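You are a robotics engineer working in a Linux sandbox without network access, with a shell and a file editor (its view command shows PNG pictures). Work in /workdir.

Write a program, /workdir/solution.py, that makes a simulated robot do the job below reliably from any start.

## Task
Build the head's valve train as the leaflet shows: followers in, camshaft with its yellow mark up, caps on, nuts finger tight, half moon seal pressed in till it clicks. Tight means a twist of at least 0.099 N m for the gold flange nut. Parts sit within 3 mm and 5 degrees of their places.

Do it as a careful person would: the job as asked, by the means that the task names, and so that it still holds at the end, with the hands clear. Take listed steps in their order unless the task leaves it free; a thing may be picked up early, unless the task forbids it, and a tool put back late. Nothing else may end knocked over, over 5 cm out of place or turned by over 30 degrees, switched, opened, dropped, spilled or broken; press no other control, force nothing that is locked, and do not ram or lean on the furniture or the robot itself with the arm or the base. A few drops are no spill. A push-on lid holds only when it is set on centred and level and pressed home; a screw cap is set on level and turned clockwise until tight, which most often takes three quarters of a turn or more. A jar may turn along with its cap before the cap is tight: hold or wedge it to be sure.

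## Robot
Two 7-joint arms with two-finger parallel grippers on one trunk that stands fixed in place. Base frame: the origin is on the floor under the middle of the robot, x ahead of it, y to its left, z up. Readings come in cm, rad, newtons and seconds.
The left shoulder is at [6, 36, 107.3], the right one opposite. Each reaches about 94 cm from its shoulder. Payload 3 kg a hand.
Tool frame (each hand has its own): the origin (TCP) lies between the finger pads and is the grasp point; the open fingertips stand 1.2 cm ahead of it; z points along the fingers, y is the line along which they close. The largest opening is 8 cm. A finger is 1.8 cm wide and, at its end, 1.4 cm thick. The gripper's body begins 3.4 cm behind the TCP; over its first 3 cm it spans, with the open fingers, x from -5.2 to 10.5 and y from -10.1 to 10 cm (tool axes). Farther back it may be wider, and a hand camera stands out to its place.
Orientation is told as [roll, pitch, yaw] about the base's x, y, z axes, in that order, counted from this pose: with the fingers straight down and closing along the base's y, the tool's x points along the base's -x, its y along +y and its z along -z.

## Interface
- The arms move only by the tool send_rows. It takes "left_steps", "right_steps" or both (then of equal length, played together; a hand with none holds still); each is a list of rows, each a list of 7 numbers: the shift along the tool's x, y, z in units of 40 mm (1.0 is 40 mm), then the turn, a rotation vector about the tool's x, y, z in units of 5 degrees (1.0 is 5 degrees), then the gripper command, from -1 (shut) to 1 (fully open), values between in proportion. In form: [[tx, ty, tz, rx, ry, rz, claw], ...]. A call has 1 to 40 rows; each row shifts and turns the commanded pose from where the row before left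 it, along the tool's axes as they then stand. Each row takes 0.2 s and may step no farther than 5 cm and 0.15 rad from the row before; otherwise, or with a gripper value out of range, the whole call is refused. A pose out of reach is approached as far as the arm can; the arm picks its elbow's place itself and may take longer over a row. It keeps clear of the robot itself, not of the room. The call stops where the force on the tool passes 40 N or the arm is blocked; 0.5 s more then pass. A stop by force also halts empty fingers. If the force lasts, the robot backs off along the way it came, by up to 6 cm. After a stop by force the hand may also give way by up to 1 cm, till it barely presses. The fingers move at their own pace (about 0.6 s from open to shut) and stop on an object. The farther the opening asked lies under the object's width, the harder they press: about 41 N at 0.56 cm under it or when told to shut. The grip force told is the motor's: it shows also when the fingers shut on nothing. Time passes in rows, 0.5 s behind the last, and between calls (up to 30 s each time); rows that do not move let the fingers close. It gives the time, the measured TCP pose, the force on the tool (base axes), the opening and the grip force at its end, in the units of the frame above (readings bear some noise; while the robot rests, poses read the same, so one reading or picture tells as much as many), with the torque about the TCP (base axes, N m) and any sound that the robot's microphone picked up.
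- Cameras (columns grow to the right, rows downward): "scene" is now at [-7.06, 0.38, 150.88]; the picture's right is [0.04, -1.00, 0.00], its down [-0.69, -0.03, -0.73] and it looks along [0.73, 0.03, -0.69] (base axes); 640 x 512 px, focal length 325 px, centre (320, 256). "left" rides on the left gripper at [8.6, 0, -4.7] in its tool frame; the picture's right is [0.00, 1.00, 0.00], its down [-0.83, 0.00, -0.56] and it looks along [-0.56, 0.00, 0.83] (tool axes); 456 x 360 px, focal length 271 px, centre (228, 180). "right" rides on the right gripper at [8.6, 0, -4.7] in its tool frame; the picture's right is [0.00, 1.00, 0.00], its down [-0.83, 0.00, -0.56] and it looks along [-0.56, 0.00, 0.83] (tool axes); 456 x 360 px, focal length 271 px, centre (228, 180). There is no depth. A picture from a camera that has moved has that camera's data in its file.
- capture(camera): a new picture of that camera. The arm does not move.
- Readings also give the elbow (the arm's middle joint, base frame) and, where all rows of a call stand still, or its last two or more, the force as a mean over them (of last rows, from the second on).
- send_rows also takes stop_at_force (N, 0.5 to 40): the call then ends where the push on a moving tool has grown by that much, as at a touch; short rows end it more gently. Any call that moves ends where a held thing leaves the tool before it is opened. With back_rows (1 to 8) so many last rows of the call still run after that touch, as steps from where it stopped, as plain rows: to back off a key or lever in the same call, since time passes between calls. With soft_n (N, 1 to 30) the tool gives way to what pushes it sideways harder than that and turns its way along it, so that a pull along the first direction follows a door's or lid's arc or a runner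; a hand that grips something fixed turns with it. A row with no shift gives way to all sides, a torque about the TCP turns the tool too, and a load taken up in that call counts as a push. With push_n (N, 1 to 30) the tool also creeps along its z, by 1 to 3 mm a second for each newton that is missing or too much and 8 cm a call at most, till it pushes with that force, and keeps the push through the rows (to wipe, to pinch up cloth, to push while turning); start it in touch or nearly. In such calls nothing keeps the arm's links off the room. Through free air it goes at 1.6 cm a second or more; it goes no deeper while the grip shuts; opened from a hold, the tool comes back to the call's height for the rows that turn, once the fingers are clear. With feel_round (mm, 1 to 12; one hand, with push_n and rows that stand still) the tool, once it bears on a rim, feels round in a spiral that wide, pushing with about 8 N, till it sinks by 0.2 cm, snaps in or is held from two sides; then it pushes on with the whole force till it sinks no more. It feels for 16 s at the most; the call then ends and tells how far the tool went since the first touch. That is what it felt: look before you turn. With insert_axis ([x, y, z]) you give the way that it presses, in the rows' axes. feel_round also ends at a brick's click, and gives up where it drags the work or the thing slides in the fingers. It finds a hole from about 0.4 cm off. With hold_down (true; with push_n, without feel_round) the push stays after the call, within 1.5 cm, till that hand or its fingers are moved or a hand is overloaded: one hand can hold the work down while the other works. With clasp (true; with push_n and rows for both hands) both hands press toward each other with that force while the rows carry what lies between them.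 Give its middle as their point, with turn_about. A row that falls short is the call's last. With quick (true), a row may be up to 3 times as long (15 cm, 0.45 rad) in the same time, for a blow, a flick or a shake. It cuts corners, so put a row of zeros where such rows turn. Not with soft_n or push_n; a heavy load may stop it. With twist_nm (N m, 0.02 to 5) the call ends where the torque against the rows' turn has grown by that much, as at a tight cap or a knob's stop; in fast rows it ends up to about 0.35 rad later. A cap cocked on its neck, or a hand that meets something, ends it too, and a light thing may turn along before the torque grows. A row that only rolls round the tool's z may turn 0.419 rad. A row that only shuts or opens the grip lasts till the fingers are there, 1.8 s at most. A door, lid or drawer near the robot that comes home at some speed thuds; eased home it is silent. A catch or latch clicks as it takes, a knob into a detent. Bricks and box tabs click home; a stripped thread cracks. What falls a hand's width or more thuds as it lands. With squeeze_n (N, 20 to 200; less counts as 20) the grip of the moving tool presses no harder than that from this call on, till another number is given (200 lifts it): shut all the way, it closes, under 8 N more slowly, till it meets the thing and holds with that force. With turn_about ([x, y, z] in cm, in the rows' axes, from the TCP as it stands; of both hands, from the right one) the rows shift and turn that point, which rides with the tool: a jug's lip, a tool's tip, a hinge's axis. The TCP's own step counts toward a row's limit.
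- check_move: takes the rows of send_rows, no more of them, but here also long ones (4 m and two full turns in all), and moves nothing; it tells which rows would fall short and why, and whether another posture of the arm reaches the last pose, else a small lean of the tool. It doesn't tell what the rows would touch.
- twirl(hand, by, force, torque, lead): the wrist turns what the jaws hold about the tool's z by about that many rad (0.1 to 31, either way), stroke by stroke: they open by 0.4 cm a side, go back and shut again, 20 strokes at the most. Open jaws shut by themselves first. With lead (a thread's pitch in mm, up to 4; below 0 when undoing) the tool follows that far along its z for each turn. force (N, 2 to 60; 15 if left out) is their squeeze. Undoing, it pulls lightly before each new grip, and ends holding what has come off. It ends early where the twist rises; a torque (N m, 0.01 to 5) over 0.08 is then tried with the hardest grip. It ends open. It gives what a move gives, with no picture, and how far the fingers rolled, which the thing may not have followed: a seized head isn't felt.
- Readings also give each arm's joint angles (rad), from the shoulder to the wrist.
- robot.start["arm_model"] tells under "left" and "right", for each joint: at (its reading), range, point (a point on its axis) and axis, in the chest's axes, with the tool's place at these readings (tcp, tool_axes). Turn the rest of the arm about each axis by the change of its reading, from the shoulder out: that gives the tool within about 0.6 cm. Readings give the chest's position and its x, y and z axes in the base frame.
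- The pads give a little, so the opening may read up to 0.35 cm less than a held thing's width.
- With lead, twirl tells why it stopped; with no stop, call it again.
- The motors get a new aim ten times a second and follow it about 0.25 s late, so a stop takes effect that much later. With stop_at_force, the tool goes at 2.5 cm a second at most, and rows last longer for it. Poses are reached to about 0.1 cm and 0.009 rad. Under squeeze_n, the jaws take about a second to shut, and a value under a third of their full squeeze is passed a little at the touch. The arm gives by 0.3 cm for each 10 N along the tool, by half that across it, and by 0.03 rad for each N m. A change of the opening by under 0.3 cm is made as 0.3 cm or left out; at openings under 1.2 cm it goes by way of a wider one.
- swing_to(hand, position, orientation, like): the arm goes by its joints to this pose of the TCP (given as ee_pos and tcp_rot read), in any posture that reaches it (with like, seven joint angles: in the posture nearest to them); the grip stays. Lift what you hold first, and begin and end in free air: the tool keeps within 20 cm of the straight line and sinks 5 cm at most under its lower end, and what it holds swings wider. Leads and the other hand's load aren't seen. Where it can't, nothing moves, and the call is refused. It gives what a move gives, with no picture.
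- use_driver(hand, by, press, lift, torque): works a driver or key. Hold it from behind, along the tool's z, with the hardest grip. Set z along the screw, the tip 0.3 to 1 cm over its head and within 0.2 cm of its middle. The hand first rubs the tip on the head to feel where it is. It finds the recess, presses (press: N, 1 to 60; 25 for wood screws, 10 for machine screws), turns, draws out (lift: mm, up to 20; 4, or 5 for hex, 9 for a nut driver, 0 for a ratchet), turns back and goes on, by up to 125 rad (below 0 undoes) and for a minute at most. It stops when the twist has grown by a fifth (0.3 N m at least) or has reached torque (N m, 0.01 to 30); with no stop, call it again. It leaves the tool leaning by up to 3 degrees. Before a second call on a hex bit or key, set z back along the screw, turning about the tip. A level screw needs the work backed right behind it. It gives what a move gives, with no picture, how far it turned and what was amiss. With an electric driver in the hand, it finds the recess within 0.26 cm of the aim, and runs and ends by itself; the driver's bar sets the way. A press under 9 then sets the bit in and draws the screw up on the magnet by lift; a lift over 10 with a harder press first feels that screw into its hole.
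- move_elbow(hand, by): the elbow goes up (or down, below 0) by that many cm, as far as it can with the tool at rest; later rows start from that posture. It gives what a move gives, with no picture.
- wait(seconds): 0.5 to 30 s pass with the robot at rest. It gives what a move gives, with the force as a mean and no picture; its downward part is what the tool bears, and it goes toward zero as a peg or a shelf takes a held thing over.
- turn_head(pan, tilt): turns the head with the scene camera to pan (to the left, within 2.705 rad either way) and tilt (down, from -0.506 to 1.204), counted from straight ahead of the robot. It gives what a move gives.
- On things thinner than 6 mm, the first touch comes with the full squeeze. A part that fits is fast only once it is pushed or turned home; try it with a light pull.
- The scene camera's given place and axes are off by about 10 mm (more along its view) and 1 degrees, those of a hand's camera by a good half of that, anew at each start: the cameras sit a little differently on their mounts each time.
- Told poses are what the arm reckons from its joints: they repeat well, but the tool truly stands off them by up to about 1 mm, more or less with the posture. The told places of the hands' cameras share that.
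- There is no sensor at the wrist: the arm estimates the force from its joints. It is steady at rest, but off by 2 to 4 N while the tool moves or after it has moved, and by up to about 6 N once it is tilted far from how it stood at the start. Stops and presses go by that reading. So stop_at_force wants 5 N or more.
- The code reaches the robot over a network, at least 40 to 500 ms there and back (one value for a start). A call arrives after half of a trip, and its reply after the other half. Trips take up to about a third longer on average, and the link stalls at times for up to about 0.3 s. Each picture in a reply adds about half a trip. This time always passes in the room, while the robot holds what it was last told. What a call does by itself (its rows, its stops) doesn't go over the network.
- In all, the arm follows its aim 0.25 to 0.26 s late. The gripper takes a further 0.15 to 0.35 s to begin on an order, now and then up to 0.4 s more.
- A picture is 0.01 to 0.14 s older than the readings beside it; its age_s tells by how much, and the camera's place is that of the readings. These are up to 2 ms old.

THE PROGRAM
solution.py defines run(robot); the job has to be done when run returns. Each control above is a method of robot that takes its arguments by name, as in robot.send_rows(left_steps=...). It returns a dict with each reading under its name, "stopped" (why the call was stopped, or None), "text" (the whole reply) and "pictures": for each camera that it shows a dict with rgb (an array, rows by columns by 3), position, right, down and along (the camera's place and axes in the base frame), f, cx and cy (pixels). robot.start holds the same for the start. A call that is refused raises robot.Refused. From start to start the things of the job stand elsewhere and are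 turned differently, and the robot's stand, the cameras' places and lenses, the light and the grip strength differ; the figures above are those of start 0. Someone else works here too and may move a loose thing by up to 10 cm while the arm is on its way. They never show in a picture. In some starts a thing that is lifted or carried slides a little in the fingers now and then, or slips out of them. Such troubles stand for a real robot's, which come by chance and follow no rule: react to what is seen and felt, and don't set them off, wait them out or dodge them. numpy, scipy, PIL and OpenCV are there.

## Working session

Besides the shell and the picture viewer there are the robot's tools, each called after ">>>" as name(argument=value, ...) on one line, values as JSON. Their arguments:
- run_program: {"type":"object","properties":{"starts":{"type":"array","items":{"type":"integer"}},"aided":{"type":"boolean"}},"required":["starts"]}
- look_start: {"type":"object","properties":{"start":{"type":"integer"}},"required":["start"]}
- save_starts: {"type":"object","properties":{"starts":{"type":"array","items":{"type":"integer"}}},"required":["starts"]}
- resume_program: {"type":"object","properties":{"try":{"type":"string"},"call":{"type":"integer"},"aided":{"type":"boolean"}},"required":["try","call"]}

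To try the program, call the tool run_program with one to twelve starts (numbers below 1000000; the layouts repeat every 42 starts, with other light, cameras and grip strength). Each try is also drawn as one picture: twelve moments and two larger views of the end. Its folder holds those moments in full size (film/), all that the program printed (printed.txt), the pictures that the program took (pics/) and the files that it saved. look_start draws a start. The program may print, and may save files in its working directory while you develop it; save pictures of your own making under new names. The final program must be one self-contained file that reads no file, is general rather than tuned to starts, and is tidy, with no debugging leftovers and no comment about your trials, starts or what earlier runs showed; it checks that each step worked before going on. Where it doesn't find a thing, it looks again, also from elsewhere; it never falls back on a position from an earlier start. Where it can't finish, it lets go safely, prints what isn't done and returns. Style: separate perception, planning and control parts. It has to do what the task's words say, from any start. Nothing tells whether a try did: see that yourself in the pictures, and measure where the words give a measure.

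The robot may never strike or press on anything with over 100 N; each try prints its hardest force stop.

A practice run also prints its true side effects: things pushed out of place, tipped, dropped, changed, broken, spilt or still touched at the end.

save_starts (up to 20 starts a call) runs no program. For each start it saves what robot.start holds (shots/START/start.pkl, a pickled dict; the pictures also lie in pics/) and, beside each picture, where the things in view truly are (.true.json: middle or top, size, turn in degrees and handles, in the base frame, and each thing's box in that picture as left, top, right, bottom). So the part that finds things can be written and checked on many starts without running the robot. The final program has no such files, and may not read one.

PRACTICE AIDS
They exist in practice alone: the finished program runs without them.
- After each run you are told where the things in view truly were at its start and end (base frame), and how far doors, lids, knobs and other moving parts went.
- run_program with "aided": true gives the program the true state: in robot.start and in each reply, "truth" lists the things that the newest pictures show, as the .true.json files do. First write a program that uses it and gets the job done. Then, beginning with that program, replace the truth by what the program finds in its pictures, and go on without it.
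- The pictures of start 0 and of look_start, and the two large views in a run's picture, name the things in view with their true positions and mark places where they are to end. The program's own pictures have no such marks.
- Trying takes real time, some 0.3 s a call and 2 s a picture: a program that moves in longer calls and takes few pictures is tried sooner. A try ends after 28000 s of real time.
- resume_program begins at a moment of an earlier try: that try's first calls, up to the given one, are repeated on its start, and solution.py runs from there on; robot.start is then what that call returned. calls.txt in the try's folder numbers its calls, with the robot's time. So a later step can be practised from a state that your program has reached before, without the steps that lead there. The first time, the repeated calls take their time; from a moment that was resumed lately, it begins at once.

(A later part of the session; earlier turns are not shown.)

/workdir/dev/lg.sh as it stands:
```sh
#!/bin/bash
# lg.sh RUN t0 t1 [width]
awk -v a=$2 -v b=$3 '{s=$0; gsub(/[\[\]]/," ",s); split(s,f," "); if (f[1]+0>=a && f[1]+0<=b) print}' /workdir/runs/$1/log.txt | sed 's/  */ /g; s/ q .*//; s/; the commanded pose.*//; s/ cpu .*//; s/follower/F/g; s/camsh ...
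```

```bash
cd /workdir; dev/lg.sh 043_start110 2690 2800 200 | grep -v "RACK\|newcomers" | head -70
```

```text
[ 2690.1] #880 left 12 {} (-2.3 9.5 3.5 | 173.6 0.2 0.1) gap 1.2 F [1.6, -0.9, -2.7] T [0.36, 0.04, -0.02] | 
[ 2695.6] #881 left 19 {} (-2.4 9.5 3.5 | 23.7 -0.1 -0.2) gap 1.2 F [-0.1, -2.0, -1.6] T [0.31, 0.37, -0.13] | 
[ 2698.7] #882 left 12 {} (-2.3 9.6 3.4 | 173.5 0.3 0) gap 1.2 F [0.0, 0.0, -2.5] T [0.22, 0.07, -0.04] | 
[ 2703.9] #883 left 19 {} (-2.4 9.5 3.5 | 23.7 0 -0.2) gap 1.2 F [-1.5, -3.1, -3.3] T [0.23, 0.1, -0.06] | 
[ 2707.1] #884 left 12 {} (-2.4 9.6 3.6 | 174.0 0 0) gap 1.2 F [-2.7, 2.4, -2.5] T [0.1, -0.08, 0.14] | 
[ 2712.6] #885 left 19 {} (-2.4 9.6 3.6 | 23.9 -0.2 -0.1) gap 1.4 F [-0.6, -1.1, -1.8] T [0.19, -0.01, -0.18] | 
[ 2715.8] #886 left 12 {} (-2.4 9.6 3.6 | 174.0 0.2 0) gap 1.2 F [0.0, -0.7, -1.2] T [0.22, 0.22, 0.22] | 
[ 2721.0] #887 left 19 {} (-2.4 9.6 3.5 | 23.6 0 -0.1) gap 1.4 F [-0.6, -0.8, -3.4] T [0.0, 0.12, -0.21] | 
[ 2724.2] #888 left 12 {} (-2.4 9.6 3.6 | 174.0 0.1 -0.1) gap 1.2 F [-1.7, 0.9, -0.9] T [0.09, 0.01, 0.09] | 
[ 2725.8] #889 left 2 {} (-2.4 9.5 3.5 | 174.0 0.1 -0.1) gap 2.1 F [-0.9, -1.3, -1.3] T [0.09, 0.12, -0.17] | 
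[ 2727.3] #890 left 4 {} (-2.4 9.5 6.5 | 174.0 0.1 -0.1) gap 2.1 F [0.1, -1.7, -3.4] T [0.13, 0.2, -0.18] | 
[ 2727.3] SNAP 14 call 890
[ 2727.3] > fit nut (2.4 9.6 2.0 | 0 0.0 0)
[ 2727.3] < plan [nut(-16.2 -23.1 -10.3 | 39.5 0 0.0), Leg[left take(-16.2 -23.1 -8.6 | -20.5 -19.0 0) leave(2.4 9.6 4.4 | -60.0 -19.0 0) last=True w=1.3 cost=1.37]]
[ 2727.3] > measure nut(-16.2 -23.1 -10.3 | 39.5 0 0.0) Leg[left take(-16.2 -23.1 -8.6 | -20.5 -19.0 0) leave(2.4 9.6 4.4 | -60.0 -19.0 0) last=True w=1.3 cost=1.37]
[ 2732.1] look 227 left (-22.6 -23.1 -3.3 | -179.7 32.1 0.5) true nut head [-16.0 -22.9 -10.78] tool [ 1.6 -0.2 9.84] yaw -90.0 tilt 0
[ 2738.1] look 228 left (-16.2 -23.1 -5.1 | -20.5 -19.1 0.1) true nut head [-16.0 -22.9 -10.78] tool [1.7 0.2 5.42] yaw -90.0 tilt 0
[ 2738.1] likeness nut(-16.0 -22.9 -11.1 | 98.1 0.8 0.8) [view227, view228] 0.47
[ 2738.1] likeness nut(-16.0 -22.9 -11.2 | 90.9 0 0.0) [view227, view228] 0.46
[ 2738.1] likeness nut(-16.0 -22.9 -11.2 | 90.9 0 0.0) [view227] 0.57
[ 2738.1] likeness nut(-16.0 -22.9 -11.2 | 90.9 0 0.0) [view228] 0.36
[ 2738.1] < plan [nut(-16.0 -22.9 -11.2 | 90.9 0 0.0), Leg[left take(-16.0 -22.9 -9.5 | -29.1 -15.0 0) leave(2.4 9.6 4.3 | -60.0 -15.0 0) last=True w=1.3 cost=1.55]]
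[ 2738.1] > move nut(-16.0 -22.9 -11.2 | 90.9 0 0.0) Leg[left take(-16.0 -22.9 -9.5 | -29.1 -15.0 0) leave(2.4 9.6 4.3 | -60.0 -15.0 0) last=True w=1.3 cost=1.55]
[ 2743.9] #897 left 5 {'stop_at_force': 9} (-16.0 -22.9 -9.5 | -29.2 -15.0 0) gap 2.6 F [0.1, -0.9, -1.6] | 
[ 2745.6] #898 left 3 {'squeeze_n': 60} (-16.0 -22.9 -9.5 | -29.0 -15.0 0.1) gap 1.3 F [0.1, -0.9, -1.5] | 
[ 2745.6] < grasp (0.4 0 1.6 | 180.0 -15.0 180.0)
[ 2745.6] look 229 left (-16.0 -22.9 -9.5 | -29.0 -15.0 0.1) true nut head [-16.0 -22.9 -10.68] tool [ 0.2 0 1.15] yaw -90.0 tilt 0
[ 2745.6] < seen [(0.4 0 1.6 | 180.0 -15.9 180.0), 0.339]
[ 2747.8] > insert hold(0.4 0 1.6 | 180.0 -15.0 180.0) (2.4 9.6 2.7 | -60.0 0 0.0)
[ 2754.6] look 230 left (2.5 9.5 5.6 | -60.1 -15.0 -0.3) true nut head [2.5 9.4 4.42] tool [ 0.2 0 1.24] yaw -121.0 tilt 0
[ 2754.6] < seen [(0.4 0 1.6 | 180.0 -16.6 180.0), 0.354]
[ 2754.6] < seen [(0.4 0 1.6 | 180.0 -16.8 180.0), 0.348]
[ 2754.6] < seen [(0.4 0 1.6 | 180.0 -18.4 180.0), 0.345]
[ 2758.6] #904 left 8 {'stop_at_force': 6} (2.4 9.5 4.5 | -60.2 -14.9 0) gap 1.3 F [0.6, -0.1, -1.2] | row 7 (left hand): TOUCH
[ 2761.9] > run_down nut(2.4 9.6 2.7 | -60.0 0 0.0)
[ 2765.6] #907 left 14 {} (2.4 9.6 6.3 | 0.1 -10.1 -0.2) gap 2.1 F [-0.2, -1.9, -3.5] T [0.1, 0.06, -0.03] | 
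[ 2766.9] #908 left 3 {} (2.3 9.5 5.3 | 0.1 -10.1 -0.2) gap 2.1 F [0.8, -1.8, -3.7] T [0.37, 0.13, -0.24] | 
[ 2769.1] #909 left 7 {'stop_at_force': 9} (2.3 9.6 4.3 | 0.1 -10.1 -0.2) gap 2.1 F [-0.8, -1.7, -2.8] T [0.0, -0.08, -0.11] | 
[ 2770.8] #910 left 3 {'squeeze_n': 60} (2.4 9.6 4.3 | 0 -10.1 0.3) gap 1.4 F [-0.1, -2.3, -2.0] T [0.11, -0.08, -0.08] | 
[ 2772.4] #911 left 2 {} (2.4 9.6 4.3 | 0 -10.1 0.3) gap 2.2 F [-0.6, -1.9, -2.5] T [0.13, -0.07, -0.09] | 
[ 2773.9] #912 left 4 {} (2.3 9.5 7.3 | 0 -10.1 0.3) gap 2.2 F [-1.4, -0.9, -2.1] T [0.11, 0.06, -0.36] | 
[ 2773.9] PRINT the fingers did not get the nut by its flats
[ 2773.9] > run_down nut(2.4 9.6 2.7 | -60.0 0 0.0)
[ 2776.1] #913 left 7 {} (2.4 9.6 6.3 | 0.1 -10.0 -0.2) gap 2.2 F [-1.2, -1.0, -1.5] T [-0.05, -0.12, -0.12] | 
[ 2777.5] #914 left 3 {} (2.3 9.6 5.3 | 0.1 -10.0 -0.2) gap 2.2 F [-1.3, -1.2, -1.0] T [-0.04, 0.23, -0.12] | 
[ 2779.7] #915 left 7 {'stop_at_force': 9} (2.4 9.6 4.3 | 0 -10.0 0.3) gap 2.2 F [-1.2, -1.8, -1.7] T [0.11, -0.03, -0.02] | 
[ 2781.4] #916 left 3 {'squeeze_n': 60} (2.4 9.5 4.3 | 0 -10.0 0.3) gap 1.4 F [-1.1, -2.5, -2.0] T [0.07, -0.09, -0.06] | 
[ 2782.8] #917 left 2 {} (2.4 9.5 4.3 | 0 -10.0 0.3) gap 2.2 F [-1.1, -1.6, -2.0] T [0.12, -0.08, -0.05] | 
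[ 2784.4] #918 left 4 {} (2.4 9.5 7.4 | 0 -10.0 0.3) gap 2.2 F [-1.3, -0.4, -3.3] T [0.06, -0.03, -0.06] | 
[ 2784.4] PRINT the fingers did not get the nut by its flats
[ 2784.4] > run_down nut(2.4 9.6 2.7 | -60.0 0 0.0)
[ 2786.6] #919 left 7 {} (2.4 9.6 6.3 | 0 -10.0 0.3) gap 2.2 F [-0.3, -0.2, -1.9] T [0.06, 0.14, -0.11] | 
[ 2788.0] #920 left 3 {} (2.3 9.6 5.3 | 0.2 -10.0 -0.2) gap 2.2 F [-0.2, 0.0, -2.4] T [0.04, 0.21, -0.15] | 
[ 2790.0] #921 left 6 {'stop_at_force': 9} (2.4 9.6 4.3 | 0.1 -10.0 -0.2) gap 2.2 F [-0.6, -0.1, -0.7] T [0.14, 0.07, -0.07] | 
[ 2791.8] #922 left 3 {'squeeze_n': 60} (2.4 9.5 4.3 | 0 -10.0 0.3) gap 1.4 F [-0.8, -2.0, -0.5] T [0.18, 0.05, -0.03] | 
[ 2793.2] #923 left 2 {} (2.4 9.6 4.3 | 0.1 -10.0 -0.2) gap 2.2 F [-0.4, -1.0, -1.1] T [0.1, 0.16, 0.02] | 
[ 2794.8] #924 left 4 {} (2.4 9.6 7.4 | 0.1 -10.0 -0.2) gap 2.2 F [-1.4, -1.5, -2.6] T [0.14, -0.06, -0.12] | 
[ 2794.8] PRINT the fingers did not get the nut by its flats
[ 2794.8] > run_down nut(2.4 9.6 2.7 | -60.0 0 0.0)
[ 2796.9] #925 left 7 {} (2.3 9.5 6.3 | 0.1 -10.1 0.3) gap 2.2 F [-1.2, -1.1, -2.5] T [0.13, 0.11, 0.02] | 
[ 2798.4] #926 left 3 {} (2.3 9.5 5.3 | 0.1 -10.0 0.3) gap 2.2 F [-0.7, -0.7, -4.4] T [0.08, -0.04, -0.13] | 
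```

```bash
cd /workdir; wc -l dev/src/*.py; cat dev/src/a_geometry.py dev/src/b_things.py
```

```text
   161 dev/src/a_geometry.py
   179 dev/src/b_things.py
   121 dev/src/c_perception.py
   369 dev/src/d_finding.py
   539 dev/src/e_planning.py
   158 dev/src/f_control.py
   712 dev/src/g_job.py
  2239 total
"""Builds the valve train of a cylinder head with two arms.

The order is the leaflet's: followers, camshaft, caps, nuts, half moon seal.
Lengths are in cm, angles in degrees and forces in N; a pose is a 4 x 4 matrix.

The file has five parts: geometry, perception, planning, control and the job.
"""
import itertools
from contextlib import suppress
from dataclasses import dataclass, replace

import cv2
import numpy as np
from scipy.ndimage import gaussian_filter1d, map_coordinates
from scipy.optimize import least_squares
from scipy.spatial.transform import Rotation


class Trouble(Exception):
    """A step did not work out; the caller may try it again."""


# ============================================================================
# Geometry: poses, and the shapes of the head, the parts and the hand
# ============================================================================

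def shift(x=0.0, y=0.0, z=0.0):
    pose = np.eye(4)
    pose[:3, 3] = x, y, z
    return pose


def spin(x=0.0, y=0.0, z=0.0):
    """The pose turned by a rotation vector."""
    pose = np.eye(4)
    pose[:3, :3] = Rotation.from_rotvec([x, y, z], degrees=True).as_matrix()
    return pose


def inverse(pose):
    return np.linalg.inv(pose)


def apply(pose, points):
    return np.asarray(points, float) @ pose[:3, :3].T + pose[:3, 3]


def wrap(angle):
    return (angle + 180) % 360 - 180


def yaw_of(pose):
    return np.degrees(np.arctan2(pose[1, 0], pose[0, 0]))


def unrolled(pose):
    """The pose turned about its own y till its z is on top."""
    return pose @ spin(y=np.degrees(np.arctan2(pose[2, 0], pose[2, 2])))


def angle_between(a, b):
    return np.degrees(np.arccos(np.clip(a @ b / np.linalg.norm(a) / np.linalg.norm(b), -1, 1)))


def sin(angle):
    return np.sin(np.radians(angle))


def cos(angle):
    return np.cos(np.radians(angle))


FINGERS_DOWN = spin(y=180)


def tool_pose(position, yaw=0.0, pitch=0.0, roll=0.0):
    """A positive pitch leans the wrist away from the camera's side."""
    return shift(*position) @ spin(z=yaw) @ spin(y=pitch) @ spin(x=roll) @ FINGERS_DOWN


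def arc(radius, start=0, end=360, count=24):
    angles = np.linspace(start, end, count, endpoint=end - start < 360)
    return radius * np.c_[cos(angles), sin(angles)]


class Prism:
    """An anticlockwise outline drawn out from low to high along the last of its axes."""

    GRAIN = 0.04

    def __init__(self, outline, low, high, axes="xyz"):
        self.outline, self.low, self.high = np.array(outline, float), low, high
        self.axes = np.eye(3)[["xyz".index(axis) for axis in axes]]
        self.corner = self.outline.min(0) - 2 * self.GRAIN
        cells = np.round((self.outline - self.corner) / self.GRAIN).astype(np.int32)
        mask = cv2.fillPoly(np.zeros(cells.max(0)[::-1] + 3, np.uint8), [cells], 1)
        self.mask = cv2.erode(mask, np.ones((3, 3), np.uint8)).T > 0

    @property
    def corners(self):
        return np.array([[*corner, level] for corner in self.outline for level in (self.low, self.high)]) @ self.axes

    def contains(self, points):
        local = points @ self.axes.T
        cells = np.round((local[..., :2] - self.corner) / self.GRAIN).astype(int)
        cells = np.clip(cells, 0, np.array(self.mask.shape) - 1)
        between = (local[..., 2] > self.low + self.GRAIN) & (local[..., 2] < self.high - self.GRAIN)
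        return between & self.mask[cells[..., 0], cells[..., 1]]

    def edges(self, spacing):
        """Rows of point, tangent, normal (only where the surface is round) and dark side."""
        rows, none = [], np.zeros(3)
        sides = np.roll(self.outline, -1, 0) - self.outline
        normals = sides[:, ::-1] * [1, -1] / np.linalg.norm(sides, axis=1)[:, None]
        for corner, side, normal, before in zip(self.outline, sides, normals, np.roll(normals, 1, 0)):
            for share, level in itertools.product(shares(np.linalg.norm(side), spacing), (self.low, self.high)):
                rows.append([[*corner + share * side, level], [-normal[1], normal[0], 0], none, none])
            rounded = [*(normal + before) / 2, 0] if angle_between(normal, before) < 25 else none
            for share in shares(self.high - self.low, spacing):
                rows.append([[*corner, self.low + share * (self.high - self.low)], [0, 0, 1], rounded, none])
        return np.array(rows, float) @ self.axes


def shares(length, spacing):
    count = max(1, round(length / spacing))
    return (np.arange(count) + 0.5) / count


def dark_disc(centre, radius, count=24):
    """Edge rows of a hole or a dark face that looks along z."""
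    outward = np.c_[arc(1, count=count), np.zeros(count)]
    return np.stack([centre + radius * outward, np.cross([0, 0, 1], outward), 0 * outward, -outward], 1)


class Shape:
    """A part as the cameras see it: the edges of some prisms, and its dark discs."""

    def __init__(self, prisms, discs=(), spacing=0.25):
        self.prisms = prisms
        self.rows = np.concatenate([prism.edges(spacing) for prism in prisms] + list(discs))
        self.centre = (self.points.min(0) + self.points.max(0)) / 2
        self.radius = np.linalg.norm(self.points - self.centre, axis=1).max()
        self.girth = np.linalg.norm((self.points - self.centre)[:, :2], axis=1).max()

    @property
    def points(self):
        return self.rows[:, 0]

    @property
    def height(self):
        return max(prism.corners[:, 2].max() for prism in self.prisms)

    def seen_from(self, eye):
        """The edge rows that show from a point of the part's own frame."""
        sight = eye - self.points
        sight /= np.linalg.norm(sight, axis=1)[:, None]
        shows = np.abs(np.sum(self.rows[:, 2] * sight, 1)) < sin(7.5)
        shows &= np.abs(np.sum(self.rows[:, 1] * sight, 1)) < cos(20)
        rays = self.points[shows, None] + np.geomspace(0.1, 6, 24)[:, None] * sight[shows, None]
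        hidden = np.any([prism.contains(rays).any(1) for prism in self.prisms], 0)
        return self.rows[shows][~hidden]


# The head's frame lies on the camshaft's axis at the middle bearing, with z up,
# y toward the seal's end and x across, away from the robot.
BORES = (-12.3, -6.9, -2.7, 2.7, 6.9, 12.3)
BEARINGS = (0.0, 9.6, -9.6)
STUD_X, STUD_TOP = 2.4, 3.1
WALL_X, NOTCH_Y = 5.85, 15.2
BENCH_Z, FLOOR_Z = -12.05, -2.55
BOLT_HOLES = np.array([[x, y, -2.25] for x in (-4.2, 4.2) for y in (-13.7, -4.8, 4.8, 13.7)])
BOLT_HOLE_RADIUS = 0.46

# Obstacles are blocks of (middle x, middle y, half x, half y, top) in their owner's frame.
HEAD_BLOCKS = (
    [(0, 0, 6.2, 15.4, FLOOR_Z), (0, 0, 7.4, 14, FLOOR_Z)]
    + [(x, y, 1.05, 1.05, z) for x, y, z in BOLT_HOLES]
    + [(side * WALL_X, 0, 0.35, 15.4, 0) for side in (-1, 1)]
    + [(0, side * NOTCH_Y, 6.2, 0.3, 0) for side in (-1, 1)]
    + [(0, side * 11.3, 9.3, 2.0, BENCH_Z + 2.5) for side in (-1, 1)]
    + [(0, y, 3.35, 0.8, 0) for y in BEARINGS]
    + [(x, y, 0.4, 0.4, STUD_TOP) for x in (-STUD_X, STUD_X) for y in BEARINGS])
LEAFLET_BLOCKS = [(22.7 + step, 0, 10, 22.8, 1.6 * step - 2.9) for step in range(18)]
RACK_POSE, RACK_BLOCKS = shift(-4.4, 36.8) @ spin(z=8), [(37, 16.5, 38, 17.5, 16.5)]
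IGNITION_BLOCKS = [(0, -73, 25, 20, 5), (35, -65, 20, 20, 18), (-17.2, -43, 1.5, 6.5, -7.5), (13.5, -43, 1.5, 6.5, -7.5)]
FIXED_BLOCKS = HEAD_BLOCKS + LEAFLET_BLOCKS + IGNITION_BLOCKS
REST_Z, REST_PLATE, PLATE_SIZE, PLATE_MIDDLE = -7.8, -3.3, (5.2, 26.3), 0.75
REST_BLOCKS = [(0, 0, 3.6, 13.5, REST_PLATE), (0, 9.6, 2.6, 1, 0), (0, -9.6, 2.6, 1, 0)]

SPROCKET_Y, MARK_RADIUS = -16.45, 3.6

# Each journal and the lobes beside it show as three bright bands on the dark shaft: rows of y and radius.
BANDS = np.array([(y + step, radius) for y in BEARINGS for step, radius in (
    (-4.1, 1.1), (-2.7, 1.7), (-1.45, 1.5), (0, 1.3), (1.45, 1.5), (2.7, 1.7), (4.1, 1.1))])


@dataclass(eq=False)
class Kind:
    """A sort of part. Its frame has the axes of the head's when it is built in.

    It looks the same after a turn by symmetry about its z. Fallen, it lies with one of the tilts about its x.
    """

    name: str
    shape: Shape
    symmetry: int
    tilts: tuple = (0, 90, 180)


def follower_shape():
    return Shape([Prism(arc(1.48), 0, 2.55)], [dark_disc([0, 0, 2.6], 1.215, 48)])


def camshaft_shape():
    stretches = [(1.1, SPROCKET_Y, 14.0), (3.1, SPROCKET_Y - 0.35, SPROCKET_Y + 0.35)]
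    stretches += [(1.2, y - 0.9, y + 0.9) for y in BEARINGS]
    stretches += [(1.6, y - 0.7, y + 0.7) for y in BORES]
    stretches += [(1.55, y - 0.15, y + 0.15) for y in (-8.45, -10.75)]
    return Shape([Prism(arc(radius), low, high, "zxy") for radius, low, high in stretches], spacing=0.4)


def cap_shape():
    back = [(3.35, 0), (3.35, 1.9), (1.7, 2), (0.8, 2.12), (-0.8, 2.12), (-1.7, 2), (-3.35, 1.9), (-3.35, 0)]
    body = Prism(np.vstack([back, arc(1.2, 180, 0, 12)]), -0.8, 0.8, "xzy")
    return Shape([body], [dark_disc([x, 0, z], 0.42) for x in (-STUD_X, STUD_X) for z in (0, 2)])


def nut_shape():
    prisms = [Prism(arc(0.75, count=6), 0.15, 1.05), Prism(arc(0.78), 0, 0.15)]
    return Shape(prisms, [dark_disc([0, 0, z], 0.38) for z in (0, 1.1)], spacing=0.12)


def seal_shape(cradled=False):
    layers = [(1.67, -0.66, -0.35), (1.4, -0.55, 0.55), (1.67, 0.35, 0.66)]
    prisms = [Prism(arc(radius, 180, 360, 13), low, high, "xzy") for radius, low, high in layers]
    if cradled:
        block = [(-2.42, -0.84), (-2.42, -1.75), (2.42, -1.75), (2.42, -0.84)]
        prisms.append(Prism(np.vstack([block, arc(1.67, 330, 210, 9)]), -0.7, 0.7, "xzy"))
    shape = Shape(prisms, spacing=0.15)
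    flush = np.all(np.abs(shape.points) < [1.38, 0.6, 0.01], 1) | (np.abs(np.abs(shape.points[:, 1]) - 0.55) < 1e-6)
    shape.rows = shape.rows[~flush]
    return shape


FOLLOWER = Kind("follower", follower_shape(), 10, (0, 25, 48, 70, 90, 110, 132, 155, 180))
CAMSHAFT = Kind("camshaft", camshaft_shape(), 360)
CAP = Kind("cap", cap_shape(), 180)
NUT = Kind("nut", nut_shape(), 60)
SEAL = Kind("seal", seal_shape(), 180)
CRADLED_SEAL = seal_shape(cradled=True)


@dataclass(eq=False)
class Part:
    """One part. It has a seat once it is in one, and is fitted when that has been checked."""

    kind: Kind
    pose: np.ndarray
    cradled: bool = False
    seat: np.ndarray = None
    fitted: bool = False

    @property
    def shape(self):
        return CRADLED_SEAL if self.cradled else self.kind.shape

    @property
    def centre(self):
        return apply(self.pose, self.shape.centre)

    @property
    def foot(self):
        return apply(self.pose, self.shape.points)[:, 2].min()

    @property
    def core(self):
        """Points well inside the part."""
        return apply(self.pose, self.shape.centre + 0.7 * (self.shape.points[::5] - self.shape.centre))

    @property
    def upright(self):
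        return self.kind is CAMSHAFT or self.pose[2, 2] > cos(12)

    @property
    def over_seat(self):
        return self.pose[2, 3] - self.seat[2, 3]

    @property
    def in_head(self):
        return np.all(np.abs(self.centre[:2]) < [7, 16]) and self.centre[2] > FLOOR_Z - 2

    @property
    def in_wall(self):
        """Whether the part would pass through one of the head's walls."""
        x, y, z = np.abs(apply(self.pose, self.shape.points) - [0, 0, FLOOR_Z / 2]).T
        return np.any((np.abs(np.maximum(x - WALL_X, y - NOTCH_Y)) < 0.13) & (x > 2) & (z < 0.85))

    def at(self, pose):
        return replace(self, pose=pose)

    def overlaps(self, other):
        if np.linalg.norm(self.centre - other.centre) > self.shape.radius + other.shape.radius:
            return False
        core = apply(inverse(other.pose), self.core)
        return np.any([prism.contains(core) for prism in other.shape.prisms], 0).mean() > 0.1

    def resting(self, x, y, level, yaw=0.0):
        """The part turned by a yaw and set on a level surface with its middle over x, y."""
        turned = self.at(spin(z=yaw) @ self.pose)
        return self.at(shift(x - turned.centre[0], y - turned.centre[1], level - turned.foot) @ turned.pose)


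def box_points(x, y, z, spacing=0.9):
    """Points on the faces of a box that is given by its three spans."""
    ticks = [np.linspace(low, high, int(np.ceil(abs(high - low) / spacing)) + 1) for low, high in (x, y, z)]
    points = np.stack(np.meshgrid(*ticks), -1).reshape(-1, 3)
    return points[np.any((points == [x[0], y[0], z[0]]) | (points == [x[1], y[1], z[1]]), 1)]


# The hand in its tool frame: body, rear tab, camera and wrist.
CAMERA_MOUNT = shift(8.6, 0, -4.7) @ spin(y=-34.17) @ spin(z=90)
HAND_BODY = np.vstack([
    box_points((-1.95, 1.95), (-10.1, 10.1), (-7, -3.4), 1.0),
    box_points((-3.1, 3.1), (-10.1, 10.1), (-11, -7), 2.1),
    box_points((-5.2, -3.1), (-1.8, 1.8), (-7, -4.5)),
    box_points((2, 9.5), (-1.8, 1.8), (-6, -4.7)),
    box_points((9.5, 10.8), (-1.8, 1.8), (-8, -6)),
    box_points((-4.8, 4.8), (-9.5, 9.5), (-15, -11), 2.4),
    box_points((-4.8, 4.8), (-4.8, 4.8), (-28, -15), 2.4)])
WRIST_BACK, WRIST_OFFSET, WRIST_RADIUS = 20.7, 8.8, 5.5

# The forearm's end round the wrist, with x away from the shoulder and y toward the other arm.
FOREARM_END = box_points((-14, 6), (-6, 14), (-6, 6), 3.4)


def finger_points(opening):
    finger = np.vstack([box_points((-0.9, 0.9), (0, 1.4), (-0.6, 1.2)),
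                        box_points((-1.1, 1.1), (0, 2.0), (-1.8, -0.9)),
                        box_points((-1.1, 1.1), (0, 2.7), (-3.4, -2.2))]) + [0, opening / 2, 0]
    return np.vstack([finger, finger * [1, -1, 1]])
```

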